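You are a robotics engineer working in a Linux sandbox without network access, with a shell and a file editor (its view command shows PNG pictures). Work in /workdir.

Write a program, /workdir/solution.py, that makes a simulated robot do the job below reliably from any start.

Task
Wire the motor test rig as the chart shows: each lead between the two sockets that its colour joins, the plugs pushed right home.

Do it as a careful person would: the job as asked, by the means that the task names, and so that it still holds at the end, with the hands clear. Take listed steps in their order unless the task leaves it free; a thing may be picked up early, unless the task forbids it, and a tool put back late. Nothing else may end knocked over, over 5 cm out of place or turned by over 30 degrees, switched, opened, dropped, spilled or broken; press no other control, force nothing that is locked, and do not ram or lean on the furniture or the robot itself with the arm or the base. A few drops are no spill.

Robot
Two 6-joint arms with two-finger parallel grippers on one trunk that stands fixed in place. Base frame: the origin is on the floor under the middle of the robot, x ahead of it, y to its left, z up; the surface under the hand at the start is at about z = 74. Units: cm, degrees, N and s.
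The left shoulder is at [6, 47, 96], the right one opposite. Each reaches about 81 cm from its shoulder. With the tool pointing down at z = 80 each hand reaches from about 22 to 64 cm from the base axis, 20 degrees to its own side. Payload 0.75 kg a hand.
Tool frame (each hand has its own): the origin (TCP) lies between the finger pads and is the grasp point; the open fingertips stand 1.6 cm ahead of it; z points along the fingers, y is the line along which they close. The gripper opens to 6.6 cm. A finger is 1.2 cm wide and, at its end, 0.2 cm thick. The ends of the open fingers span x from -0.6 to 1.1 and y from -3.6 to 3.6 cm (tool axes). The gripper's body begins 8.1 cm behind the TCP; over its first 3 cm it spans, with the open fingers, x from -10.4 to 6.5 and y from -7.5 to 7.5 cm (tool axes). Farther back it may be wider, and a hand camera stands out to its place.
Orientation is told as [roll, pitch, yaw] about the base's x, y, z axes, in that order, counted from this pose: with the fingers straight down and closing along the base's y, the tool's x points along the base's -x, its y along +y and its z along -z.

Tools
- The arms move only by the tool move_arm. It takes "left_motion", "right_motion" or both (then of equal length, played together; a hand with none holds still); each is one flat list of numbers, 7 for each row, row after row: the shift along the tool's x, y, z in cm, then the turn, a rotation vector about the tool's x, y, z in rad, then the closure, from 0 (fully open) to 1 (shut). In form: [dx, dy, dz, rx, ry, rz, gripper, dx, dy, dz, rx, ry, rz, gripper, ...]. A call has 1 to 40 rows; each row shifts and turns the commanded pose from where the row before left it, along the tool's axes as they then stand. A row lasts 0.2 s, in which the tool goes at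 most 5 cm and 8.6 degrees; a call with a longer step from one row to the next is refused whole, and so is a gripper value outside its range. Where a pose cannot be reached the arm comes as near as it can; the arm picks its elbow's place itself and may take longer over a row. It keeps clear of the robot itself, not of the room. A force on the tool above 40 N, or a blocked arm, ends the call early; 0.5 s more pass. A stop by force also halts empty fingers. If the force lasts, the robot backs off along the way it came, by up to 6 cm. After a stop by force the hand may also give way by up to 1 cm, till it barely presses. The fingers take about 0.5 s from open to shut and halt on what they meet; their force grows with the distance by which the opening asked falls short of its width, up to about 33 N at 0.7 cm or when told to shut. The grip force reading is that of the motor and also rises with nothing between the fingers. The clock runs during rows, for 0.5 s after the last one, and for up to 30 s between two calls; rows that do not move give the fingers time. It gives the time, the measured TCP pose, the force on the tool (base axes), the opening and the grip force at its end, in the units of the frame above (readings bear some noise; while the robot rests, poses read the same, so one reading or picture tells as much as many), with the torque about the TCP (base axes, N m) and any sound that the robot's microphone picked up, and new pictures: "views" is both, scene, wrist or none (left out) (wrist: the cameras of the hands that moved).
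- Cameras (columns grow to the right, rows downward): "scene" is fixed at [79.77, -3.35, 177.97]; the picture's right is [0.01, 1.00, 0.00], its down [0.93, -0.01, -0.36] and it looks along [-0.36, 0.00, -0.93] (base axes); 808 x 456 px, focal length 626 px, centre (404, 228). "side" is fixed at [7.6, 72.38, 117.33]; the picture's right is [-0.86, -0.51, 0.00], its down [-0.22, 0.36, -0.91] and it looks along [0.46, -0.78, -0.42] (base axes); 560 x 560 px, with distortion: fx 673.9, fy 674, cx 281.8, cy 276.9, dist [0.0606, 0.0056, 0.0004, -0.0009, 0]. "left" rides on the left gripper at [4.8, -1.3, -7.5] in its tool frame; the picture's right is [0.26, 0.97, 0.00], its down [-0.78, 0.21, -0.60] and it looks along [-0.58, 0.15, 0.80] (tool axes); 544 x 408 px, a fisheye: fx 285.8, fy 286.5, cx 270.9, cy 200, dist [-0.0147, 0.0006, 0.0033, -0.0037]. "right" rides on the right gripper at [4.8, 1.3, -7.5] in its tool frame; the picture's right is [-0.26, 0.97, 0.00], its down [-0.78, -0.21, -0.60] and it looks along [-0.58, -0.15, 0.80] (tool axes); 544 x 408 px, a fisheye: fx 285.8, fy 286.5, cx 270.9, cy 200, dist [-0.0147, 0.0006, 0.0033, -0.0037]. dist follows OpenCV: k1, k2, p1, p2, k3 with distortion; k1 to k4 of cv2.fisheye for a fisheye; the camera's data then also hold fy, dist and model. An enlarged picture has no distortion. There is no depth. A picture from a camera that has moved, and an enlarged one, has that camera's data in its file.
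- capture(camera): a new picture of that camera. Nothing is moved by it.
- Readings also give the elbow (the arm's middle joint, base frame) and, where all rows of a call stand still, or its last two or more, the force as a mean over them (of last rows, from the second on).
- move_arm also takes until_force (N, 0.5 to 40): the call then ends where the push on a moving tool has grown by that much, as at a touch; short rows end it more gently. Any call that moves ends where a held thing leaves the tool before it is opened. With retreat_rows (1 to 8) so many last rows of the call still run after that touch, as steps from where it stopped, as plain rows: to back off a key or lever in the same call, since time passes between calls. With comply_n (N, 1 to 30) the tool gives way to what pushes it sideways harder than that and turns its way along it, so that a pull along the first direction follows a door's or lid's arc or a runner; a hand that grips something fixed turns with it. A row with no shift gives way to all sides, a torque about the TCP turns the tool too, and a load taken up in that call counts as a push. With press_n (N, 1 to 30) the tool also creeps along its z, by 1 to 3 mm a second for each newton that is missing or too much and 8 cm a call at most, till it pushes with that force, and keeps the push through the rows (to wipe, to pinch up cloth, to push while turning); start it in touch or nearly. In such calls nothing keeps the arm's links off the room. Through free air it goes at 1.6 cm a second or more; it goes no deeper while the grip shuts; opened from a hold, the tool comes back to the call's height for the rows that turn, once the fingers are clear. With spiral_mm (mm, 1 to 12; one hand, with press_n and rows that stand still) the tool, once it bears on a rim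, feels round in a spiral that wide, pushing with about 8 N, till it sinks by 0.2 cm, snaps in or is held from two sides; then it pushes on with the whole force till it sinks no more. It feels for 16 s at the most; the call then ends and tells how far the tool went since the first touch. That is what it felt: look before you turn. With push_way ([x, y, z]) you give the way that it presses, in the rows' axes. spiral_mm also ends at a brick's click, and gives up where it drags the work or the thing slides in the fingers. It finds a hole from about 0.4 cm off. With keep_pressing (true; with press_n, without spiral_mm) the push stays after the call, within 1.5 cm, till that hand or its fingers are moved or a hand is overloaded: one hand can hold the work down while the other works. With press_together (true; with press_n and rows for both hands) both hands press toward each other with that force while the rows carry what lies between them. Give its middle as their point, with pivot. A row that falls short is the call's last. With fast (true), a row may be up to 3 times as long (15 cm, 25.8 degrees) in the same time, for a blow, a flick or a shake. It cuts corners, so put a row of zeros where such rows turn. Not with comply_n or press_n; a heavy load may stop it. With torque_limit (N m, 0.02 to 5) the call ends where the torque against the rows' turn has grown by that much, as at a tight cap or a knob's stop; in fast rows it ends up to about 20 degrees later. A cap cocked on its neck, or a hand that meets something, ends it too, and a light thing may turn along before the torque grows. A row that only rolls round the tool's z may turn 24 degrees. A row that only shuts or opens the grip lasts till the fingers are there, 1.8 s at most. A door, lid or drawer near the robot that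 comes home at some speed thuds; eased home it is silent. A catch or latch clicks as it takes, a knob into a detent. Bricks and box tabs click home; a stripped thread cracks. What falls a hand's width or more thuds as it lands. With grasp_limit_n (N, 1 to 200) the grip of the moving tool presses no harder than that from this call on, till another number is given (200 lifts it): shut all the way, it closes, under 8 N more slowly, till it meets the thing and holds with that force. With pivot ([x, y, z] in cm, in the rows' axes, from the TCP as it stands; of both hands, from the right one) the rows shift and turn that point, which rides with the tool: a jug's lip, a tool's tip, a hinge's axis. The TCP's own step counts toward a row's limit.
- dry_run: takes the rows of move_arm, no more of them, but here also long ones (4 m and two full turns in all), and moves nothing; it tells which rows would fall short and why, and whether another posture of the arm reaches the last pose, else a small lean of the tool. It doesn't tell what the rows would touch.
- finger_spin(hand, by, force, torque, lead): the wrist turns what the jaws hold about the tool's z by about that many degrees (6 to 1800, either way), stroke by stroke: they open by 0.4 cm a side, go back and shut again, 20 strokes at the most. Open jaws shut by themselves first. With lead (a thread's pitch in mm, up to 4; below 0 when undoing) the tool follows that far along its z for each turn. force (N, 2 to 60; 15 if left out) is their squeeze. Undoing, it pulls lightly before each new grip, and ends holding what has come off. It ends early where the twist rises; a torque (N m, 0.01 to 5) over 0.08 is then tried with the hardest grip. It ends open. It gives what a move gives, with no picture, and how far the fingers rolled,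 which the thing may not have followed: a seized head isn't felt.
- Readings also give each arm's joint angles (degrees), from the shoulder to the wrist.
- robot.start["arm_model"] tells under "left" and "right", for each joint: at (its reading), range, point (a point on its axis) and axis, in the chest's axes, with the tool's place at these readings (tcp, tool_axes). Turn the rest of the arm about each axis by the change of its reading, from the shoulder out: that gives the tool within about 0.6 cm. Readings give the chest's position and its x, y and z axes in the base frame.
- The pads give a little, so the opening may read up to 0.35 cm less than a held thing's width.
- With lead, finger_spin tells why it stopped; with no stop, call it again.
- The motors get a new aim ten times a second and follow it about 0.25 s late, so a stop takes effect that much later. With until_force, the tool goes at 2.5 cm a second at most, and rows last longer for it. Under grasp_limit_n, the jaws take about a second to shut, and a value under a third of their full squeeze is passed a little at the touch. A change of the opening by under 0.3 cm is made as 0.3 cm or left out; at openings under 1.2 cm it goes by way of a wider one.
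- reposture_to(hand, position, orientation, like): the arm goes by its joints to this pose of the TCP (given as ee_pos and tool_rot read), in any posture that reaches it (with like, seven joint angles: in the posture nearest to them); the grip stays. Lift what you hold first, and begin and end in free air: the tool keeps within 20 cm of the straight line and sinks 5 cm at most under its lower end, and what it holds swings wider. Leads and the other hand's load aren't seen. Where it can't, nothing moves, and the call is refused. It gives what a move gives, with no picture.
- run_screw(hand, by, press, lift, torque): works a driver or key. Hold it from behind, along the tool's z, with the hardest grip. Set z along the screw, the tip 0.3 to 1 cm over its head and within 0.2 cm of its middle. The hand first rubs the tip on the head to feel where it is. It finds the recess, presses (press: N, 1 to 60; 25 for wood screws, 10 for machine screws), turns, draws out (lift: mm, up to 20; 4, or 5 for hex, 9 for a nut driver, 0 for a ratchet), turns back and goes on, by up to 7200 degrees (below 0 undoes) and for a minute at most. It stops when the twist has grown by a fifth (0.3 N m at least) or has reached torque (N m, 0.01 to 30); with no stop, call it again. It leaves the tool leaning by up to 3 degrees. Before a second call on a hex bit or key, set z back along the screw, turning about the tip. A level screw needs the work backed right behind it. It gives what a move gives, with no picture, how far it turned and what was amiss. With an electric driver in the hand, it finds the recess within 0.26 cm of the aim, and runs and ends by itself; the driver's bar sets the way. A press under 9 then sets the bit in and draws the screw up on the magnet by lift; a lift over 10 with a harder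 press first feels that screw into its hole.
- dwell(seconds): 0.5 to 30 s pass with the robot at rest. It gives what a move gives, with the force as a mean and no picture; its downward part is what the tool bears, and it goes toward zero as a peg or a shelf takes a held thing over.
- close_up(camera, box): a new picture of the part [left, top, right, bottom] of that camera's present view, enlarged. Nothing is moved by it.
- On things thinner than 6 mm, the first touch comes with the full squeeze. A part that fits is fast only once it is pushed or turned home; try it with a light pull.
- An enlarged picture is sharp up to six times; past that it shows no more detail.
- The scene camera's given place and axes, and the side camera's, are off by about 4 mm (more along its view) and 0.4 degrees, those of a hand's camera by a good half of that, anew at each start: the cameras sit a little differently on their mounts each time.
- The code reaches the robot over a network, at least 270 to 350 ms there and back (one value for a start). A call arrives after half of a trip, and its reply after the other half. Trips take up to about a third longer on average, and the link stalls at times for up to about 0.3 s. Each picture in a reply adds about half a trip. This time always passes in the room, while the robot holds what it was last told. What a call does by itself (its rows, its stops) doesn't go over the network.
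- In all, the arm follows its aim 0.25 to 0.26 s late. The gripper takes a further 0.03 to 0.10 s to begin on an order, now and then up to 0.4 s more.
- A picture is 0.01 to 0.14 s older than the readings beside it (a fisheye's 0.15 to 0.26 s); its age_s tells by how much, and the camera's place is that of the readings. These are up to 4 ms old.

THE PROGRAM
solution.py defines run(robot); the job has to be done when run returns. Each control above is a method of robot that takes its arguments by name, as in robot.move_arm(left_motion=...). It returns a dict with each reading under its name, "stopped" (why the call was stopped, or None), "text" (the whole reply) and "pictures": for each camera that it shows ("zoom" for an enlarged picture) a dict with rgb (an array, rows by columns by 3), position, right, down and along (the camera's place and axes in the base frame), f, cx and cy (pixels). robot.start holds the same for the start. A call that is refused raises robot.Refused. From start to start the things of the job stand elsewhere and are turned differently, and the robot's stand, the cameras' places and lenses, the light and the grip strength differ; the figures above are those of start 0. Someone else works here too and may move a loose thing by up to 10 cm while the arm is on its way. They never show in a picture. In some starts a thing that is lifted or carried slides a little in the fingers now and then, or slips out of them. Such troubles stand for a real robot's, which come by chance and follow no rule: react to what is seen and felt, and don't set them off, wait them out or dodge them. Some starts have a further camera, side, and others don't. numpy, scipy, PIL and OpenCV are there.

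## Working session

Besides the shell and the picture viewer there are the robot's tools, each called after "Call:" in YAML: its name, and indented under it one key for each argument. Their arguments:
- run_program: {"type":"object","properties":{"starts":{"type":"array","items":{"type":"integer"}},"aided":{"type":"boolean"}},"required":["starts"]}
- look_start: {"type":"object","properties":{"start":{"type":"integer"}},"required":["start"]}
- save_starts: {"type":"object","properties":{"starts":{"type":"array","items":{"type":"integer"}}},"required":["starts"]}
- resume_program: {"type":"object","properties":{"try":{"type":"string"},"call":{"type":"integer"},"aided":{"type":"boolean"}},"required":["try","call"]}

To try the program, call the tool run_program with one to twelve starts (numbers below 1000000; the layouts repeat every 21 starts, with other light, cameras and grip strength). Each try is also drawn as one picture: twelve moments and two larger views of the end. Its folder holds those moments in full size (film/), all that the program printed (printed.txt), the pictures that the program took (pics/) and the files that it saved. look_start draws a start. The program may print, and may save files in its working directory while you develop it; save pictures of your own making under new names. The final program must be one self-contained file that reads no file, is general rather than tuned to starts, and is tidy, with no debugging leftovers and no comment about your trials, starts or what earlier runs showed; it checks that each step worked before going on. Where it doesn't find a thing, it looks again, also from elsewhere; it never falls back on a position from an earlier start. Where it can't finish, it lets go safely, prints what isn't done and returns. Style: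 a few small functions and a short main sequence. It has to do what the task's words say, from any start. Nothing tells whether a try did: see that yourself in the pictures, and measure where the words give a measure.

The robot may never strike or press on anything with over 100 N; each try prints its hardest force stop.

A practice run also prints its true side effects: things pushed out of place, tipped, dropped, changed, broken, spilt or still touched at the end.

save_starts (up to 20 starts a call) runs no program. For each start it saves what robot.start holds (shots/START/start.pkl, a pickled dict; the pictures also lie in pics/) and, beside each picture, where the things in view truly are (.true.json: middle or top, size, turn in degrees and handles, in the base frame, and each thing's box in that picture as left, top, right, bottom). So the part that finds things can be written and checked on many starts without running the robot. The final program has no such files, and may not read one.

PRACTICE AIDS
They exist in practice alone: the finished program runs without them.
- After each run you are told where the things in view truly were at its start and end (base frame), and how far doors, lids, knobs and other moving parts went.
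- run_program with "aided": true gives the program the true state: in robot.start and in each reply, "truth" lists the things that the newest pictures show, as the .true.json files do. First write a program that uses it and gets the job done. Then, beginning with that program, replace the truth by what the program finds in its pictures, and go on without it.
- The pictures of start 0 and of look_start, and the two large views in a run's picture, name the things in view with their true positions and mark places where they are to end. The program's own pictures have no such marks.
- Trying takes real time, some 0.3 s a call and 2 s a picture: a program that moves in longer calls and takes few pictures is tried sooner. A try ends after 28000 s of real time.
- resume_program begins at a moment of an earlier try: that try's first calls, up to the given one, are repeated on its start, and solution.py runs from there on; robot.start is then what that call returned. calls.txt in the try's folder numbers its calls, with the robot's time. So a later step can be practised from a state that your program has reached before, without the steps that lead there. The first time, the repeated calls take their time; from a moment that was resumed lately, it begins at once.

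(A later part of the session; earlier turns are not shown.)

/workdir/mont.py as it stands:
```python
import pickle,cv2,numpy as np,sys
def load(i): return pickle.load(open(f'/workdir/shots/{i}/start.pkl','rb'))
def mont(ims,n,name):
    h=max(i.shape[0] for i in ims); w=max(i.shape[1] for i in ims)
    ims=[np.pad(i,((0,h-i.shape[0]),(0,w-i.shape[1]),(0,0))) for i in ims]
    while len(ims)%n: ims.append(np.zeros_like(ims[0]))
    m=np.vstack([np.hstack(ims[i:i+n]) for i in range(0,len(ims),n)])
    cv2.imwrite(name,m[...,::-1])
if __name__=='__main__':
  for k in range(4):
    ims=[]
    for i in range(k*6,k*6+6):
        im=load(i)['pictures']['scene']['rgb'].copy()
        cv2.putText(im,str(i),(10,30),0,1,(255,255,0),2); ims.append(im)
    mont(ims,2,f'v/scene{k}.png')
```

```bash
cd /workdir && cat src/d_see.py; cat devwrap.py; cat x_trap.py; cat sm.py wayp.py seg.sh trk.py
```

```text
# ---------------------------------------------------------------- leads in pictures

COLOURS = {"red": (.1, .5), "yellow": (0, .5), "green": (.05, .35), "blue": (.2, .42), "black": (.1, .55)}
SCALE = 8  # pixels per cm in top views


def ring(radius, z):
    angles = np.radians(np.arange(22.5, 360, 45))
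    return np.c_[radius * np.cos(angles), radius * np.sin(angles), np.full(8, z)]


# A plug's frame lies where its pin leaves its body, with z along the pin and y across two flats.
BODY = np.vstack([ring(.48, 0), ring(.61, -.13), ring(.61, -2.67), ring(.48, -2.8)])
PIN = np.vstack([ring(.21, 0), ring(.21, 1.35), ring(.11, 1.56)])
TAIL = np.vstack([ring(.35, -2.8), ring(.22, -3.7)])
TIP, GRIPPED = np.array([0, 0, 1.55]), np.array([0, 0, -1.6])


def plug_at(point, heading, pitch=0):
    """A plug with its gripped part at the point and its cord leaving toward the heading, upward by the pitch."""
    return pose(leaning(heading, pitch - 90), point) @ pose(p=-GRIPPED)


def bearings(axis):
    """The heading and the pitch of a plug whose pin points along the axis."""
    return np.degrees([np.arctan2(-axis[1], -axis[0]), np.arcsin(-axis[2])])


def stencil(u, v):
    """Weights that give a high sum on a thick bar with a cord at one end; u runs toward the cord."""
    parts = ((1, (-1.5, 1.1, 0, .45)), (-.7, (-1.5, 2.4, .7, 1.1)), (-.5, (-2.4, -1.75, 0, .5)),
             (.25, (1.4, 2.4, 0, .15)), (-.25, (1.45, 2.4, .45, .65)))
    return sum(weight * inside(u, abs(v), box, .01) / inside(u, abs(v), box, .01).sum() for weight, box in parts)


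def tint(view, colour):
    """How strongly each pixel shows a lead's colour; COLOURS holds the values for 'not' and 'surely'."""
    r, g, b = cv2.split(np.float32(cv2.GaussianBlur(view.rgb, (0, 0), .8) / view.arm.table_colour * (55, 70, 82)))
    top = np.maximum(np.maximum(r, g), b)
    hues = {"red": r - np.maximum(g, b), "yellow": np.minimum(r, 1.1 * g) - b,
            "green": g - np.maximum(r, b), "blue": b - np.maximum(r, g)}
    if colour in hues:
        return hues[colour] / (top + 3)
    return np.maximum(1 - top / 50, -.4) - 2 * np.maximum(np.max(list(hues.values()), 0) / (top + 3) - .25, 0)


def evidence(view, colour):
    low, high = COLOURS[colour]
    return np.clip((tint(view, colour) - low) / (high - low), 0, 1)


def maxima(score, points, apart, least, count):
    """The indices of the highest scores, best first, at points that lie so far apart."""
    score, found = score.copy(), []
    while len(found) < count and score.max() > least:
        found.append(best_of(score))
        score[norm(points - points[found[-1]], axis=2) < apart] = least
    return found


def wiring_in(view, rig):
    """The two sockets of each colour, from the dots on the chart (a plan of the rig), or None."""
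    x, y = grid(SCALE, (0, 30, -40, 40))
    points = apply(rig.T @ pose(rot("Y", -65), (16, 0, TABLE - DECK)), np.dstack([x, y, 0 * x]))
    r, free = norm(grid(SCALE, (-2, 2.1, -2, 2.1)), axis=0), view.sample(np.float32(~hidden(view, .3)), points)
    core, rim, dots = r < .7, (r > 1.2) & (r < 1.8), []
    for colour in COLOURS:
        score = cv2.filter2D(view.sample(evidence(view, colour), points), -1, core / core.sum() - rim / rim.sum())
        dots += [(x[at] + 1j * y[at]) for at in maxima(score * cv2.erode(free, disc(SCALE)), points, 3, .4, 2)]
    if len(dots) < 2 * len(COLOURS):
        return None
    dots, sockets = np.array(dots), np.array([complex(*xy) for xy in SOCKETS.values()])
    a, b = dots[list(best_of(abs(dots[:, None] - dots)))]
    plans = [p + (dots - a) * (q - p) / (b - a) for p, q in itertools.permutations(sockets, 2)]
    gaps = min((abs(plan[:, None] - sockets) for plan in plans if .5 < plan.std() / dots.std() < 1),
               key=lambda gaps: gaps.min(1).sum())
    names, terms = [list(SOCKETS)[i] for i in gaps.argmin(1)], np.c_[dots, dots.conj(), np.ones(len(dots))]
    misses = abs((terms @ np.linalg.pinv(terms) - np.eye(len(dots))) @ sockets[gaps.argmin(1)])
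    dbg("chart", gaps.min(1).max(), misses.max())
    if misses.max() < 1 and len(set(names)) == len(names):
        return dict(zip(COLOURS, zip(names[::2], names[1::2])))


class Map:
    """A top view of a part of the table, put together from views: for each colour, where it shows."""

    def __init__(self, rig, views, area):
        x, y = grid(SCALE, area)
        self.points = np.dstack([x, y, rig.ground(np.dstack([x, y, 0 * x])) + .55])
        self.on_rig, sharpness = self.points[..., 2] > TABLE + 1, []
        for view in views:
            body, things = rig.covers(view)
            seen, past_rig = (view.sample(np.float32(~mask), self.points) > .99 for mask in (hidden(view, .2) | things, body))
            sharpness.append((seen & (past_rig | self.on_rig)) * view.K[0, 0] / norm(self.points - view.T[:3, 3], axis=2) ** 2)
        self.views, self.seen, self.source = views, np.max(sharpness, 0) > 0, np.argmax(sharpness, 0)

    def shows(self, colour):
        return self.seen * np.choose(self.source, [v.sample(evidence(v, colour), self.points) for v in self.views])

    def plugs(self, colour):
        """(Score, pose) of the likeliest lying plugs of a colour."""
        shown, headings, square = np.float32(self.shows(colour)), np.arange(0, 360, 15), grid(SCALE, (-3.5, 3.6) * 2)
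        scores = [cv2.filter2D(shown, -1, stencil(*np.tensordot(rot("Z", -h)[:2, :2], square, 1))) for h in headings]
        score, heading = np.max(scores, 0) - .3 * self.on_rig, headings[np.argmax(scores, 0)]
        return [(score[at], plug_at(self.points[at], heading[at])) for at in maxima(score, self.points, 3, .2, 8)]

    def crowding(self, point):
        """How much of the rig or of any lead there is at a point."""
        near = np.exp(-norm(self.points[..., :2] - point[:2], axis=2) ** 2 / .5) + 1e-12
        return np.average(self.on_rig + sum(map(self.shows, COLOURS)), weights=near)

    def cords(self, colours, socket):
        """The points round and just over a socket, counted from it, at which both hands' cameras show a cord."""
        x, y = grid(5, (-2.4, 2.5) * 2)
        offsets = np.vstack([np.dstack([x, y, 0 * x + z]) for z in np.arange(.15, 3, .3)])
        agreed = np.zeros(offsets.shape[:2], bool)
        for colour in colours:
            shown = {view.arm: 0 for view in self.views}
            for view in self.views:
                cm = view.K[0, 0] / norm(socket - view.T[:3, 3])
                thin = cv2.morphologyEx(np.maximum(tint(view, colour), 0), cv2.MORPH_TOPHAT, disc(.4 * cm))
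                shown[view.arm] = np.maximum(shown[view.arm], view.sample(cv2.dilate(thin, disc(.1 * cm)), socket + offsets))
            agreed |= np.minimum(*shown.values()) > .2
        return offsets[agreed]

    def stands(self, colour, socket):
        """How much of a plug of this colour shows above a socket."""
        across, height = grid(5, (-.4, .5, 1.6, 2.9))[..., None]
        return max(view.sample(evidence(view, colour), socket + height * UP
                               + across * unit(np.cross(UP, socket - view.T[:3, 3]))).mean() for view in self.views)


def search_plug(views, colour, plug, reach):
    """The score and the pose of the plug that fits the views best, within reach (x, y, z, heading, pitch) of a guess."""
    u, v = grid(4, (-2.25, 2.3, -1, 1.1)) * np.array([1, .9])[:, None, None]
    u, v, weights = (a[stencil(u, v) != 0] for a in (u, v, stencil(u, v)))
    shown = [cv2.GaussianBlur(np.where(hidden(view, 0), .3, evidence(view, colour)), (0, 0), 4) for view in views]
    guess, chance = np.r_[apply(plug, GRIPPED), bearings(plug[:3, 2])], np.random.default_rng(0)
    x = chance.uniform(-1, 1, (20000, 5)) * reach
    for step in (1, .7, .5, .3, .2, .1):
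        centres, cords = guess[:3] + x[:, :3], rot("ZY", (guess[3:] + x[:, 3:]) * (1, -1))[..., 0]
        score = -.03 * norm(x[:, :2], axis=1)
        for view, image in zip(views, shown):
            sides = unit(np.cross(cords, centres - view.T[:3, 3]))
            points = centres[:, None] + u[:, None] * cords[:, None] + v[:, None] * sides[:, None]
            score += view.sample(image, points) @ weights / len(views)
        best = x[np.argsort(-score)[:60]]
        x = np.clip(np.repeat(best, 50, 0) + step * chance.normal(0, (.3, .3, .5, 12, 15), (3000, 5)), -reach, reach)
    return score.max(), plug_at(guess[:3] + best[0, :3], *guess[3:] + best[0, 3:])


def triangulate(views, plugs):
    """The point and the axis on which a plug's poses, each fitted in one view, agree."""
    points = [apply(plug, GRIPPED) for plug in plugs]
    rays = [unit(point - view.T[:3, 3]) for view, point in zip(views, points)]
    across = [np.eye(3) - np.outer(ray, ray) for ray in rays]
    planes = [unit(np.cross(ray, plug[:3, 2])) for ray, plug in zip(rays, plugs)]
    axis = np.linalg.solve(sum(np.outer(n, n) for n in planes) + .003 * np.eye(3), sum(plug[:3, 2] for plug in plugs))
    return np.linalg.solve(sum(across), sum(a @ point for a, point in zip(across, points))), unit(axis)


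def outline(view, T, parts):
    """Points on the outline of a plug's parts, in its frame, and the outward directions there, in the picture."""
    points, normals = [], []
    for part in parts:
        px = view.pixels(apply(T, part))
        hull = cv2.convexHull(np.float32(px), returnPoints=False)[:, 0]
        a, b = hull, np.roll(hull, -1)
        lengths = np.cumsum(np.r_[0, norm(px[b] - px[a], axis=1)])
        side, share = np.divmod(np.interp(np.arange(0, lengths[-1], 3), lengths, range(len(lengths))), 1)
        a, b = a[side.astype(int)], b[side.astype(int)]
        edge, out = part[a] + share[:, None] * (part[b] - part[a]), unit(px[b] - px[a])[:, ::-1] * (1, -1)
        others = view.cover(apply(T, other) for other in (BODY, PIN, TAIL) if other is not part)
        bare = view.sample(np.float32(others), apply(T, edge)[None])[0] == 0
        points, normals = [*points, *edge[bare]], [*normals, *out[bare]]
    return np.array(points), np.array(normals)


def fit_plug(view, colour, start, spread):
    """The share of a plug's outline that fits the picture, and its pose, sought near the start.

    The spread tells how far it may turn about and shift along its own axes."""
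    hue, free = tint(view, colour)[..., None], np.float32(~hidden(view, .05))
    rgb = cv2.GaussianBlur(np.sqrt(np.float32(view.rgb)), (0, 0), .8) / 10
    pixel = norm(start[:3, 3] - view.T[:3, 3]) / view.K[0, 0]
    spread, pivot = np.r_[np.radians(spread[:3]), spread[3:]], pose(p=GRIPPED)

    def placed(x):
        return start @ pivot @ twist(x) @ inv(pivot)

    def fit(x):
        for image, reach in ((hue, .4), (hue, .25), (rgb, .15), (rgb, .08), (rgb, .04)):
            points, normals = outline(view, placed(x), [BODY] if image is hue else [BODY, PIN, TAIL])
            steps = np.arange(-int(reach / pixel) - 3, int(reach / pixel) + 4)
            across = np.float32(view.pixels(apply(placed(x), points))[:, None] + steps[:, None] * normals[:, None])
            values, clear = (np.atleast_3d(cv2.remap(a, across, None, cv2.INTER_LINEAR)) for a in (image, free))
            drops = (values[:, :-4] + values[:, 1:-3] - values[:, 3:-1] - values[:, 4:]) * (clear[:, :-4] * clear[:, 4:] > .99)
            drops = drops[..., 0] if image is hue else norm(drops, axis=2)
            in_view = clear[:, len(steps) // 2 - 3, 0] * clear[:, len(steps) // 2 + 3, 0] > .99
            found, edge = in_view & (drops.max(1) > .15), across[np.arange(len(points)), drops.argmax(1) + 2]

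            def misses(x):
                return ((view.pixels(apply(placed(x), points)) - edge) * normals).sum(1)[found] * pixel

            x = least_squares(lambda x: np.r_[np.tanh(misses(x) / (reach / 3 + pixel)) / 2, x / spread], x,
                              x_scale=spread, ftol=1e-4).x
        return (np.abs(misses(x)) < max(.025, 1.5 * pixel)).sum() / (in_view.sum() + 5), x

    fits = [fit(spread * (0, tilt, 0, 0, 0, along)) for tilt, along in ((0, 0), (0, -1.2), (0, 1.2), (-1.5, 0), (1.5, 0))]
    share, x = max(fits, key=lambda f: f[0] - .005 * norm(f[1] / spread) ** 2)
    return share, placed(x)


def way_to_socket(rig, view, name, point):
    """The share of a socket's rings that shows, and the shift to its middle from where a point shows on the rig."""
    x, y = grid(50, (-1.6, 1.61) * 2)
    points = apply(rig.T, np.dstack([x + SOCKETS[name][0], y + SOCKETS[name][1], 0 * x]))
    top = view.sample(cv2.GaussianBlur(np.sqrt(np.float32(view.rgb)), (0, 0), 1), points)
    slopes = cv2.Sobel(top, -1, 0, 1) + 1j * cv2.Sobel(top, -1, 1, 0)
    edges = (slopes ** 2).sum(2)  # with twice their angle, so that it is all one which side is the brighter
    edges /= abs(edges) + 2
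    z = (x + 1j * y)[36:-36, 36:-36]
    rings = sum(np.exp(-((abs(z) - radius) / .03) ** 2) for radius in (.75, .3, .23)) * np.exp(-2j * np.angle(z))
    score = (cv2.filter2D(edges.real, -1, rings.real) - cv2.filter2D(edges.imag, -1, rings.imag)) / abs(rings).sum()
    at = best_of(score * (np.hypot(x, y) < .8))
    return score[at], points[at] - apply(rig.T, (*view.on_plane(view.pixels([point]), rig.T)[0], 0))

# ---- dev only
import pickle as _pickle, time as _time, traceback as _tb
class _Log:
    def __init__(s, robot):
        s._r, s.log, s.start, s.Refused = robot, [], robot.start, robot.Refused
        s._keep('start', {}, robot.start)
    def _keep(s, name, k, r):
        r = dict(r); r['pictures'] = {c: {a: b for a, b in p.items() if a != 'rgb'} for c, p in r.get('pictures', {}).items()}
        if _rigs: r['_state'] = _pickle.dumps(({a: {n: (x.side, h) for n, (x, h) in b.items()} if a == 'entered' else b for a, b in _rigs[-1].__dict__.items() if a not in ('arms', 'sightings', 'robot')}, [{a: b for a, b in arm.__dict__.items() if a not in ('robot', 'view')} for arm in _rigs[-1].arms]))
        s.log.append((name, k, r))
    def __getattr__(s, name):
        def f(**k):
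            r = getattr(s._r, name)(**k); s._keep(name, k, r); return r
        return f
_notes, _rigs = [], []
_init = Rig.__init__
def _reg(s, *a): _init(s, *a); _rigs.append(s)
Rig.__init__ = _reg
def _restore(robot, blob):
    r, A = _pickle.loads(blob); arms = [Arm.__new__(Arm) for a in A]
    for arm, a in zip(arms, A):
        arm.__dict__.update(a, robot=robot)
        if 'left_ee_pos' in robot.start:
            arm.take_in(robot.start)
    rig = Rig(r['T'], arms); rig.__dict__.update(r)
    rig.entered = {n: (arms[s == 'right'], h) for n, (s, h) in rig.entered.items()} if isinstance(rig.entered, dict) else {}
    return rig
def _truth(p):
    t = [t for t in _robot.log[-1][2].get('truth', []) if t['name'].endswith(' plug')]
    if t:
        t = min(t, key=lambda t: norm(np.array(t['centre']) - p - 2 * UP)); return f"T{t['centre']}/{t['tilt']}"
def _true_gap(p):
    t = [t for t in _robot.log[-1][2].get('truth', []) if t['name'].endswith(' plug') and norm(np.array(t['centre']) - p - 1.3 * UP) < 1]
    return t[0]['centre'][2] - 79.3 if t else None
_ORDER=[('yellow','SWITCH OUT'),('yellow','METER A'),('green','METER COM'),('green','SPEED LOW'),('blue','MOTOR +'),('blue','SPEED WIPER'),('black','MOTOR -'),('black','SUPPLY -'),('red','SUPPLY +'),('red','SWITCH IN')]
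def _hd(T): return round(np.degrees(np.arctan2(-T[1, 2], -T[0, 2])))
def _pl(T): return None if T is None else f"({T[0,3]:.1f},{T[1,3]:.1f},{T[2,3]:.1f})@{_hd(T)}"
def dbg(*a):
    _notes.append(f"[{len(_robot.log)-1}] " + ' '.join(str(np.round(x, 2)) if isinstance(x, (float, np.ndarray)) else str(x) for x in a))
    if _live: print(_notes[-1])
_run, _live = run, False
def run(robot):
    global _robot
    _robot = _Log(robot); np.set_printoptions(suppress=True, precision=2, linewidth=200)
    try: _run(_robot)
    except Exception: _notes.append(_tb.format_exc()[-700:]); print('EXC', _tb.format_exc()[-200:])
    finally:
        if not _live:
            _pickle.dump(_robot.log, open('log.pkl', 'wb')); open('notes.txt', 'w').write('\n'.join(_notes) + '\n')

# ---- experiment: forced traps
_force = {}
def _cords(rig, scene, name):
    P = scene.cords([c for c in ('blue', 'green', 'yellow') if list(rig.plugged.values()).count(c) == 2], rig.socket(name))
    if len(P) > 2: return np.sort(norm(P[:, :2], axis=1))[2], None
def run(robot):
    arms = [Arm(robot, side) for side in ("left", "right")]
    rig = retried(survey, robot, arms); rig.tried_once = {}
    todo = [('blue', 'MOTOR +'), ('blue', 'SPEED WIPER')]; spare = ['yellow', 'yellow', 'red', 'red']; green = [('green', 'METER COM'), ('green', 'SPEED LOW')]
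    while True:
        scene = overlook(rig); c = None
        if not todo:
            opts = [(_cords(rig, scene, n), n) for n in SOCKETS if n not in rig.entered and not rig.tried_once.get(n)]
            opts = [(c[0] if c else 9, n, c) for c, n in opts if best_grasp(rig, rig.arms, seats(rig, n), [hold()])[0] > .45]
            r, name, c = min(opts, key=first)
            if r < 1.2 and spare:
                colour = spare.pop(0); rig.tried_once[name] = 1
                dbg('TARGET', name, c)
            elif green and len(_robot.log) < 350 and not any(n in rig.entered for _, n in green): todo, green, c = green, [], None
            else: return
        if todo: colour, name = todo.pop(0)
        for attempt in range(2):
            try:
                rig.tried = []; _force.clear()
                plug_in(rig, scene, colour, name); break
            except Setback as setback:
                dbg("SETBACK", setback); rig.mishaps += rig.tried[-1:]; None
                give_up(rig, scene, colour, name); scene = overlook(rig)
        if len(_robot.log) > 480: return
import sys,re
short={"the plug lies awkwardly":'awk',"the plug isn't where":'notthere',"the fingers didn't":'nogrip',"the plug slipped":'slip',"the plug didn't snap":'nosnap',"no hand":'nohand',"the arm fell":'short',"no plug":'noplug',"the plug didn't stay":'gone',"the pin didn":"nohole","the plug fell":'fell'}
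for run in sys.argv[1:]:
    print(run); line=''; 
    for l in open(f'runs/{run}/notes.txt'):
        w=l.replace('[',' ').replace(']',' ').split()
        if len(w)<2: continue
        k=w[1]
        if k=='MOVE': line+=f"{w[0]}{w[4][0].upper()}"+{'take':'d','turn':'t','out':'l','rake':'k','True':'t','False':'l'}[w[-1]]
        elif k=='landed': line+='.' if w[2]=='False' else ('v' if float(w[5])>.2 else 'x')
        elif k=='way': line+='?' if float(w[2])<.3 else '.'
        elif k=='spiral': line+='v' if float(w[4])<-.5 else 'x'
        elif k=='PULLED': line+=' PULL '
        elif k=='GONE': line+=' GONE:'+w[2]+w[3]+' '
        elif k=='side': line+='s'
        elif k=='cord': line+=' c'+w[4]
        elif k=='brushed': line+='B'
        elif k=='wrung': line+='w'
        elif k=='dragged': line+='~'
        elif k=='gap': line+='('+w[-2]+')' if 'T[' in l else '('+w[-2]+')'
        elif k=='STOP': line+='#'
        elif k=='bear': line+='-' if 'True' not in l else '!'
        elif k=='wig': line+='' if line[-1]=='W' else 'W'
        elif k=='regrasp': line+='RS'[int(w[2])]
        elif k=='STANDING': line+=' '+w[0]+'stand'
        elif k=='inspect': line+=' i'
        elif k=='SETBACK':
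            t=l.split('SETBACK ')[1].strip(); line+=f"<{w[0]} "+next((v for a,v in short.items() if t.startswith(a)),re.sub(r'stopped in row \d+ \(\w+ hand\): ','',t)[:22])+'>'
        elif k in('DONE','GAVE'): print('  ',w[0],'ok ' if k=='DONE' else 'NO ',' '.join(w[2:4] if k=='DONE' else w[3:5]).ljust(11),line); line=''
        elif k=='Traceback' or 'Error' in l: print(l[:150].strip())
    if line: print('  ...',line)
from st import *
ims=[]
for spec in sys.argv[2:]:
    run,c=spec.split(':'); L=load('runs/'+run); k=max(j for j in range(int(c)+1) if L[j][0]=='close_up')
    im=cv2.resize(cv2.imread(L[k][2]['pictures']['zoom']['file'])[...,::-1],(400,400),interpolation=cv2.INTER_AREA); cv2.putText(im,f'{run[9:]}:{k}',(3,15),0,.5,(255,0,255),2); ims.append(im)
mont(ims,int(sys.argv[1]),'v/m.png')
# seg.sh RUN fromcall tocall [grep -v pattern]
awk -v a=$2 -v b=$3 '{n=substr($1,2)+0} /^\[/ && n>=a && n<=b' runs/$1/notes.txt | cut -c1-150 | grep -v -E "${4:-zzzz}"
from st import *
L=load('runs/'+sys.argv[1]); col=sys.argv[2]
for i in range(int(sys.argv[3]),int(sys.argv[4])+1):
    n,k,r=L[i]
    if n!='move_arm': print(i,n); continue
    side='left' if 'left_motion' in k else 'right'
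    rig=state(L,i); arm=rig.arms[side=='right']
    t=truth(L,i,col)
    print(i,m.apply(arm.tool,m.PINCH),'w%.2f'%arm.width,np.round(arm.force),'P' if 'press_n' in k else ' ',*[f"{x['centre']}/{x.get('yaw',x.get('turn'))}/{x['tilt']}" for x in t])
```

```bash
cd /workdir && ls runs | tail -30 && python3 sm.py 033_start22 033_start13 && cat st.py
```

```text
031_start35
031_start36
031_start37
031_start39
031_start40
031_start41
032_start1
032_start15
032_start16
032_start18
032_start20
032_start22
032_start27
032_start36
032_start37
032_start4
032_start41
032_start6
033_start1
033_start13
033_start15
033_start16
033_start22
033_start36
033_start37
033_start4
033_start43
033_start57
033_start58
033_start9
033_start22
   156 ok  MOTOR +      c0 i35Rt.v--R<82 the plug couldn't be t> c0 i96Rt.v-!R----(79.3)
   306 ok  METER COM    c0 i i i i i i<201 noplug> c0 i i i i<231 noplug> c0 i246Lt.v-!R----(79.3)
   382 ok  SPEED LOW    c0 i319Lt.v--R----(79.3)
033_start13
   97 ok  MOTOR +      c0 i35Rt.v--R----(79.3)
   161 ok  SPEED WIPER  c0 i110Rd.v--R-!(79.3)
   248 ok  MOTOR -      c0.4#B c1.2 i187Rt.v--R-!(79.3)
  ...  c0 i261Lt.v--R----(79.5)R-!(79.6)R-----(79.5)R--- PULL <354 the plug stops short o> c0 i372Lts.v--R----(79.6)R--!(79.6)R------(79.5)R--- PULL <473 the plug stops short o>
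from replay import *
from mont import mont
m=lib()
class Dummy: start={}
def state(L,i):
    r,A=pickle.loads(L[i][2]['_state']); arms=[m.Arm.__new__(m.Arm) for a in A]
    j=max(k for k in range(i+1) if 'left_ee_pos' in L[k][2])
    for arm,a in zip(arms,A): arm.__dict__.update(a); arm.take_in(L[j][2])
    rig=m.Rig(r['T'],arms); rig.__dict__.update(r); return rig
def view(L,i):
    rig=state(L,i); arm=rig.arms[L[i][1]['camera']=='right']
    class R:
        def close_up(s,**k): return fill(L[i][2])
    arm.robot=R(); return rig,arm,arm.look((0,0,1,1))
def draw(v,Ts,col=((255,255,255),(0,255,255))):
    im=v.rgb.copy()
    for T,c in zip(Ts,col):
        p,n=m.outline(v,T,[m.BODY,m.PIN,m.TAIL])
        for q in v.pixels(m.apply(T,p)): cv2.circle(im,tuple(np.int32(q*8)),4,c,-1,shift=3)
    return im
def truth(L,i,col): return [t for t in L[i][2].get('truth',[]) if t['name']==col+' plug']
def overlooks(L): return [i for i in range(3,len(L)) if all(L[j][0]=='close_up' for j in range(i-3,i+1)) and L[i][1]['camera']=='right' and L[i][1]['box']==[252,0,467,120]]
def scene_at(L,i):
    rig=state(L,i); rig.__dict__.setdefault('mishaps',[]); it=iter(range(i-3,i+1))
    class R:
        def close_up(s,**k): return fill(L[next(it)][2])
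    for a in rig.arms: a.robot=R(); a.park=lambda:None
    return rig,m.overlook(rig)
```

```bash
cd /workdir && sh seg.sh 033_start22 30 235 "settle|bear"; python3 trk.py 033_start22 blue 60 100
```

```text
[35] inspect 1.12 [0.84 0.67 0.78] [ 36.61 -15.05  74.69] [26.28 -1.37] T[35.7, -15.7, 74.6]/90
[35]   crossed [ 36.64 -15.06  74.57] 27.11 1.49
[35] MOVE MOTOR + right (35.2,-15.8,74.6)@27 [ -0.   0. -80.] 1.53 (32.6,-24.2,74.5)@75 turn
[39] near 1.14 0.69 [ 35.31 -15.75  74.59] [ 0.02 -0.   -0.1 ] [-0.84 -0.15 -4.01]
[44] grip 1.02 [-0.32 -0.12  0.24] T[35.6, -15.9, 74.6]/92
[52] turned 1.12 [-0.03  0.5   0.33] [-0.49  0.15 -1.39] T[32.0, -23.6, 75.1]/103
[53] regrip 1.02 T[31.9, -23.6, 74.6]/90
[56] held 0.81 1.02 [ 0.18 -0.01 -0.08] [-0.75 -1.87 -0.3 ] T[31.7, -24.0, 78.7]/92
[56] seat MOTOR + 1.42 -0.0
[58] held 0.76 1.02 [ 0.24  0.01 -0.13] [ 0.22 -4.74 -0.73] T[54.4, -14.2, 88.5]/3
[63] held 0.7 1.02 [ 0.3   0.01 -0.15] [ 0.52 -5.8  -0.96] T[55.2, -13.8, 80.8]/6
[63] way 0.85 [ 1.03 -0.41  0.  ] [ 0.25  0.02 -0.16] T[55.2, -13.8, 80.8]/6
[70] spiral [ 0.26 -0.02 -0.55] [0.7 5.5 3.8] T[54.4, -14.3, 80.3]/10
[74] held 0.61 1.02 [ 0.39  0.01 -0.17] [ 0.84 -4.75 -1.24] T[54.4, -14.3, 80.3]/11
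[82] regrasp 0 0.0 [-0.08 -0.02 -1.34] T[55.0, -14.5, 78.8]/90
[82] SETBACK the plug couldn't be taken in its socket
[90] cord MOTOR + 0 0
[90] plugs blue 1.24[ 36.9 -12.3  74.6] 0.74[ 53.9 -13.9  78.7] 0.61[ 38.1 -17.1  74.6]
[96] inspect 1.12 [0.77 0.88 0.81] [ 36.78 -12.55  74.63] [-103.84    1.65] T[36.5, -12.4, 74.6]/90
[96]   crossed [ 36.79 -12.57  74.63] -104.88 1.67
[96] MOVE MOTOR + right (37.2,-11.0,74.6)@-105 [ -0.   0. -80.] 1.52 (33.0,-3.1,74.5)@-90 turn
[101] near 1.14 0.85 [ 37.18 -11.04  74.63] [-0.01 -0.01 -0.02] [-0.88 -0.05 -6.54]
[105] grip 1.04 [-0.39  0.31  0.1 ] T[36.8, -12.3, 74.6]/92
[112] turned 1.12 [-0.22  1.65 -0.29] [-2.11 -0.73 -2.42] T[34.2, -5.0, 75.1]/108
[113] regrip 1.09 T[34.3, -5.1, 74.7]/90
[116] held 0.86 1.09 [ 0.16 -0.07 -0.26] [ 0.71 -1.66  0.26] T[33.8, -5.3, 78.6]/90
[116] seat MOTOR + 1.25 60.0
[118] held 0.86 1.09 [ 0.16 -0.06 -0.27] [-0.11 -1.59  0.68] T[54.0, -13.7, 88.2]/2
[123] held 0.83 1.09 [ 0.3  -0.04 -0.31] [-0.15 -0.96  1.24] T[54.5, -14.9, 80.8]/2
[123] way 0.86 [-0.46  0.75  0.  ] [ 0.2   0.03 -0.17] T[54.5, -14.9, 80.8]/2
[132] spiral [ 0.03 -0.01 -1.26] [2.2 4.3 6.8] T[54.0, -14.2, 79.7]/0
[141] regrasp 0 1.02 [-0.07  0.01 -1.27] T[54.0, -14.2, 79.3]/1
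[156] gap MOTOR_+ blue 0.64 0.3 [ 54.31 -13.99  78.32] [-0.07 -0.06  0.03] [-0.    0.02  0.  ] 0.01 T[54.0, -14.2, 79.3]/1
[156] DONE MOTOR + T[54.0, -14.2, 79.3]/1
[163] cord SPEED WIPER 0 0
[163] plugs blue 0.26[53.8 -2.9 78.7] 0.25[ 53.4 -11.8  75.6] 0.24[ 53.2 -11.4  78.7]
[169] inspect 0.42 [0.44 0.33 0.39] [50.27 -2.16 81.08] [-91.87  54.  ] T[51.6, -10.4, 76.1]/74
[176] inspect 0.85 [0.76 0.74 0.63] [ 54.22 -13.8   80.21] [-2.14 75.  ] T[54.0, -14.2, 79.3]/1
[176]   crossed [ 54.53 -13.78  79.82] -125.36 88.69
[182] inspect 0.66 [0.47 0.55 0.57] [ 54.81 -13.88  78.5 ] [-20.53  75.  ] T[54.0, -14.2, 79.3]/1
[182]   crossed [ 54.76 -13.83  79.08] -67.64 87.23
[188] inspect 0.74 [0.69 0.71 0.76] [ 54.3  -13.73  80.  ] [-25.95  75.  ] T[54.0, -14.2, 79.3]/1
[188]   crossed [ 54.45 -13.76  79.85] -52.85 87.74
[195] inspect 0.4 [0.5  0.29 0.47] [50.49 -2.44 77.53] [131.64  58.05] T[51.6, -10.4, 76.1]/74
[201] inspect 0.33 [0.26 0.24 0.34] [50.32 -2.36 81.58] [-90.57  42.48] T[51.6, -10.4, 76.1]/74
[201] SETBACK no plug is in sight
[206] cord SPEED WIPER 0 0
[206] plugs blue 0.28[53.8 -2.9 78.7] 0.27[ 53.4 -11.8  75.6] 0.25[ 53.2 -11.3  78.7]
[212] inspect 0.42 [0.44 0.31 0.42] [50.32 -2.22 81.11] [-89.01  49.9 ] T[51.6, -10.4, 76.1]/74
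[219] inspect 0.85 [0.76 0.75 0.67] [ 54.19 -13.81  80.25] [-0.84 75.  ] T[54.0, -14.2, 79.3]/1
[219]   crossed [ 54.51 -13.78  79.85] -114.67 89.39
[225] inspect 0.66 [0.49 0.56 0.58] [ 54.8 -13.9  78.5] [-22.34  75.  ] T[54.0, -14.2, 79.3]/1
[225]   crossed [ 54.77 -13.84  79.03] -83.84 87.61
[231] inspect 0.73 [0.69 0.69 0.66] [ 54.31 -13.71  80.01] [-31.69  75.  ] T[54.0, -14.2, 79.3]/1
[231]   crossed [ 54.44 -13.76  79.88] -70.83 88.09
[231] SETBACK no plug is in sight
60 [ 55.5  -13.83  81.73] w1.02 [-6. -6.  2.]   [36.6, -12.1, 74.8]/9.0/80 [55.1, -14.4, 81.3]/-92.0/6
61 [ 55.4  -13.41  81.66] w1.02 [-6. -7.  2.]   [36.6, -12.1, 74.8]/9.0/80 [55.0, -13.9, 81.2]/-91.0/6
62 [ 55.64 -13.3   81.28] w1.02 [-8. -7.  7.] P [36.6, -12.1, 74.8]/8.0/79 [55.2, -13.8, 80.8]/-91.0/6
63 close_up
64 [ 55.64 -13.3   81.29] w1.02 [1. 1. 3.]   [36.6, -12.1, 74.8]/8.0/79 [55.3, -13.8, 80.8]/-92.0/6
65 [ 55.36 -13.63  81.49] w1.02 [ 7.  6. -6.]   [36.6, -12.1, 74.8]/8.0/79 [55.0, -14.2, 81.0]/-92.0/7
66 [ 54.6  -14.07  82.84] w1.02 [ 8.  8. -4.]   [36.5, -12.2, 74.7]/6.0/88 [54.2, -14.6, 82.4]/-92.0/7
67 [ 54.76 -13.51  82.98] w1.02 [2. 2. 2.]   [36.5, -12.3, 74.6]/6.0/88 [54.4, -14.1, 82.5]/-91.0/6
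68 [ 54.64 -13.79  81.88] w1.02 [ 0. -1.  4.]   [36.5, -12.2, 74.7]/6.0/88 [54.2, -14.3, 81.4]/-91.0/7
69 [ 54.59 -13.83  81.73] w1.02 [-0.  0.  3.]   [36.5, -12.2, 74.7]/6.0/88 [54.2, -14.4, 81.3]/-91.0/7
70 [ 54.87 -13.85  80.73] w1.02 [1. 6. 4.] P [36.5, -12.3, 74.6]/6.0/90 [54.4, -14.3, 80.3]/-88.0/10
71 [ 54.9  -13.85  80.7 ] w1.02 [-2.  6. 16.]   [36.5, -12.3, 74.6]/6.0/90 [54.4, -14.3, 80.3]/-88.0/10
72 [ 54.92 -13.83  80.68] w1.02 [-6.  1. 18.]   [36.5, -12.3, 74.6]/6.0/90 [54.4, -14.3, 80.3]/-88.0/11
73 [ 54.9  -13.8   80.67] w1.02 [-0.  4.  4.]   [36.5, -12.3, 74.6]/6.0/90 [54.4, -14.3, 80.3]/-88.0/11
74 close_up
75 [ 55.35 -14.68  80.52] w2.22 [ 0. -0.  2.]   [36.5, -12.3, 74.6]/6.0/90 [55.0, -14.5, 78.8]/-159.0/90
76 [ 54.4  -13.82  80.12] w2.22 [-0.  1.  2.]   [36.6, -12.3, 74.6]/-2.0/90 [55.0, -14.5, 78.8]/-162.0/90
77 [ 54.39 -13.85  80.1 ] w2.22 [ 1. -1.  3.]   [36.6, -12.3, 74.6]/-2.0/90 [55.0, -14.5, 78.8]/-162.0/90
78 [ 54.34 -13.92  80.03] w2.22 [-4. -4.  2.]   [36.6, -12.3, 74.6]/-3.0/90 [55.0, -14.5, 78.8]/-162.0/90
79 [ 54.41 -13.83  80.03] w2.22 [-6. -6.  3.]   [36.6, -12.3, 74.6]/-3.0/90 [55.0, -14.5, 78.8]/-162.0/90
80 [ 54.45 -13.77  80.07] w2.22 [-5. -6.  2.]   [36.6, -12.3, 74.6]/-3.0/90 [55.0, -14.5, 78.8]/-162.0/90
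81 [ 54.46 -13.74  80.11] w2.22 [-6. -6.  1.]   [36.6, -12.3, 74.6]/-3.0/90 [55.0, -14.5, 78.8]/-163.0/90
82 [ 54.47 -13.69  80.12] w0.00 [-5. -5.  2.]   [36.6, -12.4, 74.6]/-8.0/90 [55.0, -14.5, 78.8]/-163.0/90
83 [ 54.41 -13.88  80.07] w0.00 [-3. -3.  2.]   [36.6, -12.4, 74.6]/-8.0/90 [55.0, -14.5, 78.8]/-163.0/90
84 [ 54.51 -13.85  80.16] w2.50 [-0. -1.  3.]   [36.6, -12.4, 74.6]/-7.0/90 [55.0, -14.5, 78.8]/-164.0/90
85 [ 50.49 -13.99  81.88] w2.50 [ 6.  6. -5.]   [36.4, -12.3, 74.6]/-15.0/90 [53.6, -14.1, 78.8]/168.0/90
86 [ 34.01 -26.22 115.85] w6.59 [ 0. -0. -5.]   [36.5, -12.4, 74.6]/-15.0/90 [53.0, -14.0, 78.8]/-169.0/90
87 close_up
88 close_up
89 close_up
90 close_up
91 [36.76 -5.04 90.74] w6.59 [-6. -8. -1.]   [36.5, -12.4, 74.6]/-15.0/90 [53.0, -14.0, 78.8]/-169.0/90
92 close_up
93 [ 29.62 -12.    89.09] w6.59 [ 5.  8. -0.]   [36.5, -12.4, 74.6]/-15.0/90 [53.0, -14.0, 78.8]/-169.0/90
94 close_up
95 [ 37.92 -13.67  90.43] w6.59 [-6. -7. -2.]   [36.5, -12.4, 74.6]/-15.0/90 [53.0, -14.0, 78.8]/-169.0/90
96 close_up
97 [ 36.82 -12.8   79.13] w3.01 [2. 1. 3.]   [36.5, -12.4, 74.6]/-15.0/90 [53.0, -14.0, 78.8]/-169.0/90
98 [ 36.67 -12.89  76.62] w3.01 [-2. -4.  3.]   [36.5, -12.4, 74.6]/-15.0/90 [53.0, -14.0, 78.8]/-169.0/90
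99 [ 36.58 -12.81  76.34] w3.01 [-3. -5.  2.]   [36.5, -12.4, 74.6]/-15.0/90 [53.0, -14.0, 78.8]/-169.0/90
100 [ 36.85 -12.57  76.3 ] w3.01 [-4. -4.  2.]   [36.5, -12.4, 74.6]/-15.0/90 [53.0, -14.0, 78.8]/-169.0/90
```

```bash
cd /workdir && cat > t_half.py <<'EOF'
import glob,re,sys
n=0;rows=[]
for f in sorted(glob.glob('runs/0*/notes.txt')):
    run=f.split('/')[1]
    if int(run[:3])<int(sys.argv[1]): continue
    L=open(f).read().split('\n')
    for i,l in enumerate(L):
        if ' spiral ' in l:
            v=re.findall(r'-?\d+\.?\d*',l.split('spiral')[1])
            n+=1
            try: z=float(v[8]); 
            except: continue
            if z>=80.0:
                nx=[x for x in L[i+1:i+14] if 'settle' not in x]
                out=[]
                for x in nx:
                    k=x.split()[1] if len(x.split())>1 else ''
                    t=re.search(r'T\[.*, (.*)\]/(\d+)',x)
                    out.append(k[:4]+(':'+t.group(1)+'/'+t.group(2) if t else ''))
                    if k in('SETBACK','way','DONE','regrasp'): break
                print(run,l.split()[0],v[:3],v[3:6],z,v[9],' '.join(out))
print(n)
EOF
python3 t_half.py 28
```

```text
029_start12 [896] ['-0.16', '-0.12', '-0.79'] ['0.2', '-0.7', '0.5'] 80.3 4 bear:80.1/4 bear:79.9/4 gap:79.9/2 regr:80.0/1
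029_start17 [441] ['-0.14', '-0.29', '-0.21'] ['-2.9', '-6.7', '13.1'] 80.7 14 SETB
029_start2 [649] ['-0.4', '-0.06', '-0.8'] ['0.3', '1.3', '1.1'] 80.3 37 bear:79.9/52 bear:79.1/72 gap:80.1/48 regr:80.1/48
029_start2 [881] ['0.', '-0.12', '-1.36'] ['4.6', '-4.6', '8.4'] 80.1 44 bear:80.0/50 bear:79.1/65 gap:77.9/19 regr:77.8/20
029_start3 [304] ['-0.04', '0.06', '-0.84'] ['-2.1', '-3.1', '0.4'] 80.0 4 bear:79.9/4 bear:79.9/4 gap:79.9/2 regr:80.0/0
029_start3 [920] ['0.03', '-0.07', '-0.63'] ['1.4', '4.1', '1.7'] 80.3 7 bear:80.3/7 bear:80.2/7 held:80.2/10 held:80.8/6 way:80.8/6
029_start8 [146] ['0.06', '-0.05', '-0.57'] ['-0.7', '1.1', '1.6'] 80.3 1 bear:79.9/1 bear:79.6/2 gap:79.5/1 regr:79.5/1
029_start8 [262] ['0.22', '0.82', '0.05'] ['0.', '5.9', '7.6'] 80.8 5 held:83.5/4 held:80.8/1 way:80.8/1
031_start22 [289] ['0.03', '-0.17', '-0.09'] ['4.1', '8.7', '4.2'] 80.8 3 held:83.7/2 held:80.8/1 way:80.8/1
031_start26 [179] ['-0.01', '-0.09', '-0.6'] ['-2.3', '-5.2', '0.6'] 80.3 5 bear:80.1/5 bear:80.0/5 gap:80.0/3 regr:80.0/3
031_start30 [364] ['0.05', '-0.06', '-0.75'] ['-1.6', '-1.3', '0.2'] 80.1 4 bear:80.0/4 bear:79.9/4 gap:79.9/3 regr:79.9/1
031_start31 [83] ['-0.01', '-0.05', '-0.74'] ['0.8', '0.3', '-1.'] 80.0 5 bear:80.0/5 bear:80.0/5 gap:80.0/2 regr:80.0/2
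031_start35 [655] ['0.02', '-0.16', '-0.59'] ['-2.8', '2.3', '1.3'] 80.3 4 bear:79.9/3 bear:79.8/3 gap:79.8/0 regr:79.8/1
031_start36 [168] ['-0.01', '0.08', '-0.79'] ['-1.7', '0.1', '2.7'] 80.1 5 bear:80.0/5 bear:80.0/5 gap:80.0/3 regr:80.0/2
031_start36 [292] ['0.15', '-0.08', '-0.88'] ['-1.7', '-0.1', '2.3'] 80.0 4 bear:80.0/4 bear:79.9/4 gap:79.9/3 regr:79.9/1
031_start36 [471] ['0.07', '0.14', '-0.78'] ['-1.4', '0.3', '0.8'] 80.1 5 bear:80.0/5 bear:79.9/4 gap:79.9/2 regr:79.9/1
031_start37 [812] ['0.09', '0.04', '-0.85'] ['-1.8', '-1.2', '1.3'] 80.0 5 bear:79.9/4 bear:79.9/4 gap:79.9/1 regr:79.9/1
031_start40 [82] ['-0.26', '-0.07', '-0.57'] ['-0.8', '1.1', '0.1'] 80.3 7 bear:80.3/7 bear:80.2/7 STOP SETB
032_start15 [266] ['1.08', '0.34', '-0.01'] ['-9.1', '-3.7', '8.5'] 80.8 2 held:83.4/1 held:80.8/3 way:80.8/3
032_start16 [70] ['-0.04', '-0.', '-0.9'] ['-2.1', '-1.1', '2.6'] 80.0 4 bear:80.0/4 bear:79.9/4 gap:79.9/1 regr:79.9/2
032_start16 [226] ['0.12', '0.17', '-0.63'] ['-3.9', '-1.4', '11.1'] 80.2 7 bear:80.2/7 bear:80.2/7 gap:80.2/1 regr:80.2/2
032_start18 [338] ['1.15', '-0.52', '-0.29'] ['-7.4', '-6.1', '10.2'] 80.7 20 held:83.2/22 held:80.8/10 way:80.8/10
032_start18 [353] ['0.02', '0.17', '-0.46'] ['-2.1', '1.1', '8.5'] 80.4 13 bear:80.4/13 bear:80.3/13 held:83.0/13 held:80.8/6 way:80.8/6
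032_start27 [236] ['0.83', '0.75', '-0.11'] ['-7.2', '-6.6', '8.7'] 80.8 3 held:83.0/1 held:80.8/1 way:80.8/1
032_start4 [296] ['0.72', '0.6', '-0.13'] ['-3.3', '-3.5', '9.1'] 80.8 9 held:83.5/9 held:80.8/3 way:80.8/3
032_start41 [229] ['0.9', '-0.39', '-0.28'] ['7.3', '-9.4', '7.5'] 80.7 17 held:83.0/19 held:80.7/16 way:80.7/16
032_start41 [246] ['0.03', '-0.09', '-0.58'] ['0.5', '1.1', '10.4'] 80.3 14 bear:80.3/14 bear:80.3/14 held:82.7/13 held:80.8/11 way:80.8/11
032_start41 [359] ['1.41', '0.45', '-0.16'] ['-3.6', '2.8', '6.1'] 80.8 13 held:83.0/13 held:80.8/3 way:80.8/3
032_start6 [223] ['0.61', '-0.05', '-0.14'] ['-7.1', '-7.2', '11.7'] 80.8 9 held:82.7/12 held:80.8/5 way:80.8/5
033_start1 [77] ['0.2', '-0.03', '-0.55'] ['-6.7', '1.6', '11.3'] 80.3 11 bear:80.3/11 bear:80.3/11 held:80.3/11 regr:78.8/90
033_start1 [338] ['-0.35', '-0.51', '-0.17'] ['-7.9', '9.1', '11.9'] 80.8 13 held:82.1/15 held:80.8/5 way:80.8/5
033_start22 [70] ['0.26', '-0.02', '-0.55'] ['0.7', '5.5', '3.8'] 80.3 10 bear:80.3/10 bear:80.3/11 held:80.3/11 regr:78.8/90
363
```

```bash
cd /workdir && sh seg.sh 033_start13 250 360 "settle|inspect|crossed|near" | head -70; python3 wayp.py 3 033_start13:290 033_start13:312 033_start13:326 033_start13:410 033_start13:432 033_start13:445
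```

```text
[255] cord METER COM 0 0
[255] plugs green 1.23[39.1  4.6 74.6] 0.96[43.1 10.8 74.6] 0.61[45.4 19.5 74.6]
[261] MOVE METER COM left (38.4,3.4,74.4)@63 [ -0.   0. -80.] 0.6 (32.2,-0.7,74.5)@60 turn
[271] grip 1.04 [-0.19  0.22 -0.12] T[38.9, 4.6, 74.7]/81
[279] turned 1.1 [ 0.18 -0.13  0.23] [-0.77  0.37 -0.56] T[33.0, -0.1, 75.4]/107
[280] regrip 1.04 T[33.0, 0.0, 74.6]/90
[284] held 0.83 1.04 [-0.13  0.02 -0.03] [-0.37 -3.05  0.35] T[32.5, 0.5, 78.0]/89
[284] seat METER COM 1.32 -70.0
[286] held 0.73 1.04 [-0.03  0.06 -0.07] [-0.01 -2.16  0.51] T[53.8, -2.7, 88.6]/2
[291] held 0.72 1.04 [-0.11  0.03 -0.04] [-0.45 -3.03  0.84] T[53.8, -1.9, 80.8]/1
[291] way 0.41 [-0.54 -0.    0.  ] [ 0.04  0.02 -0.04] T[53.8, -1.9, 80.8]/1
[299] spiral [ 0.03 -0.03 -0.97] [-4.7  3.6  2.6] T[54.0, -2.4, 79.9]/1
[300]   bear 14 [53.75 -2.63 77.16] [ 6.3 -5.4  7.6] False T[54.0, -2.4, 79.8]/1
[301]   bear 20 [53.74 -2.6  77.01] [ 3.9 -2.1 16.5] False T[54.0, -2.4, 79.7]/1
[309] regrasp 0 1.04 [-0.    0.01 -1.27] T[54.0, -2.4, 79.8]/1
[310]   bear 14 [53.69 -2.54 76.82] [-0.5 -0.5 13.3] False T[54.0, -2.4, 79.7]/1
[311]   bear 21 [53.65 -2.51 76.64] [ 5.2 -4.8 15.3] False T[54.0, -2.3, 79.5]/1
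[312]   bear 26 [53.67 -2.52 76.61] [ 6.1 -4.9 23.2] False T[54.0, -2.3, 79.5]/1
[313]   bear 29 [53.66 -2.5  76.55] [ 8.6 -6.  25.3] False T[54.0, -2.4, 79.5]/1
[322] gap METER_COM green 0.63 0.22 [53.71 -2.57 78.19] [0.01 0.05 0.24] [ 0.43 -0.06  0.  ] 0.23 T[54.0, -2.4, 79.5]/1
[323] regrasp 0 1.04 [-0.04  0.02 -1.07] T[54.0, -2.4, 79.5]/1
[324]   bear 14 [53.65 -2.55 77.14] [ 5.1 -3.5  4.5] False T[54.0, -2.4, 79.5]/1
[325]   bear 21 [53.69 -2.55 76.97] [ 3.7 -3.9 14.8] True T[54.0, -2.4, 79.4]/1
[334] gap METER_COM green 0.65 0.23 [53.71 -2.57 78.19] [0.01 0.11 0.4 ] [ 0.75 -0.11  0.  ] 0.38 T[54.0, -2.4, 79.6]/1
[335] regrasp 0 1.04 [-0.05  0.01 -1.1 ] T[54.0, -2.4, 79.6]/0
[336]   bear 14 [53.68 -2.55 77.06] [ 2.3 -2.6  8.5] False T[54.0, -2.4, 79.6]/1
[337]   bear 21 [53.64 -2.49 76.94] [ 6.2 -5.5 17.2] False T[54.0, -2.4, 79.5]/1
[338]   bear 26 [53.64 -2.47 76.86] [ 1.8 -2.4 22.2] False T[54.0, -2.4, 79.4]/1
[339]   bear 29 [53.59 -2.4  76.52] [ 0.1 -1.1 24.5] False T[54.0, -2.3, 79.4]/1
[340]   bear 31 [53.64 -2.39 76.45] [ 0.7 -1.4 29.4] False T[54.0, -2.3, 79.4]/2
[349] gap METER_COM green 0.67 0.21 [53.71 -2.57 78.19] [-0.03  0.08  0.33] [ 0.57 -0.08  0.  ] 0.31 T[54.0, -2.4, 79.5]/1
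[350] regrasp 0 1.04 [-0.02  0.01 -1.05] T[54.0, -2.4, 79.5]/1
[351]   bear -10 [53.75 -2.69 77.46] [ 1.4 -0.4 -9.9] False T[54.1, -2.5, 79.9]/2
[352]   bear -16 [53.85 -2.87 77.77] [ -5.1   4.  -11.3] False T[54.2, -2.6, 80.2]/5
[353]   bear -21 [55.37 -3.59 81.93] [ 4.1 -4.4 -4.2] False T[55.5, -3.1, 84.3]/6
[354] PULLED -3.95 1.04 T[55.6, -3.2, 84.6]/5
[354] SETBACK the plug stops short of home
```

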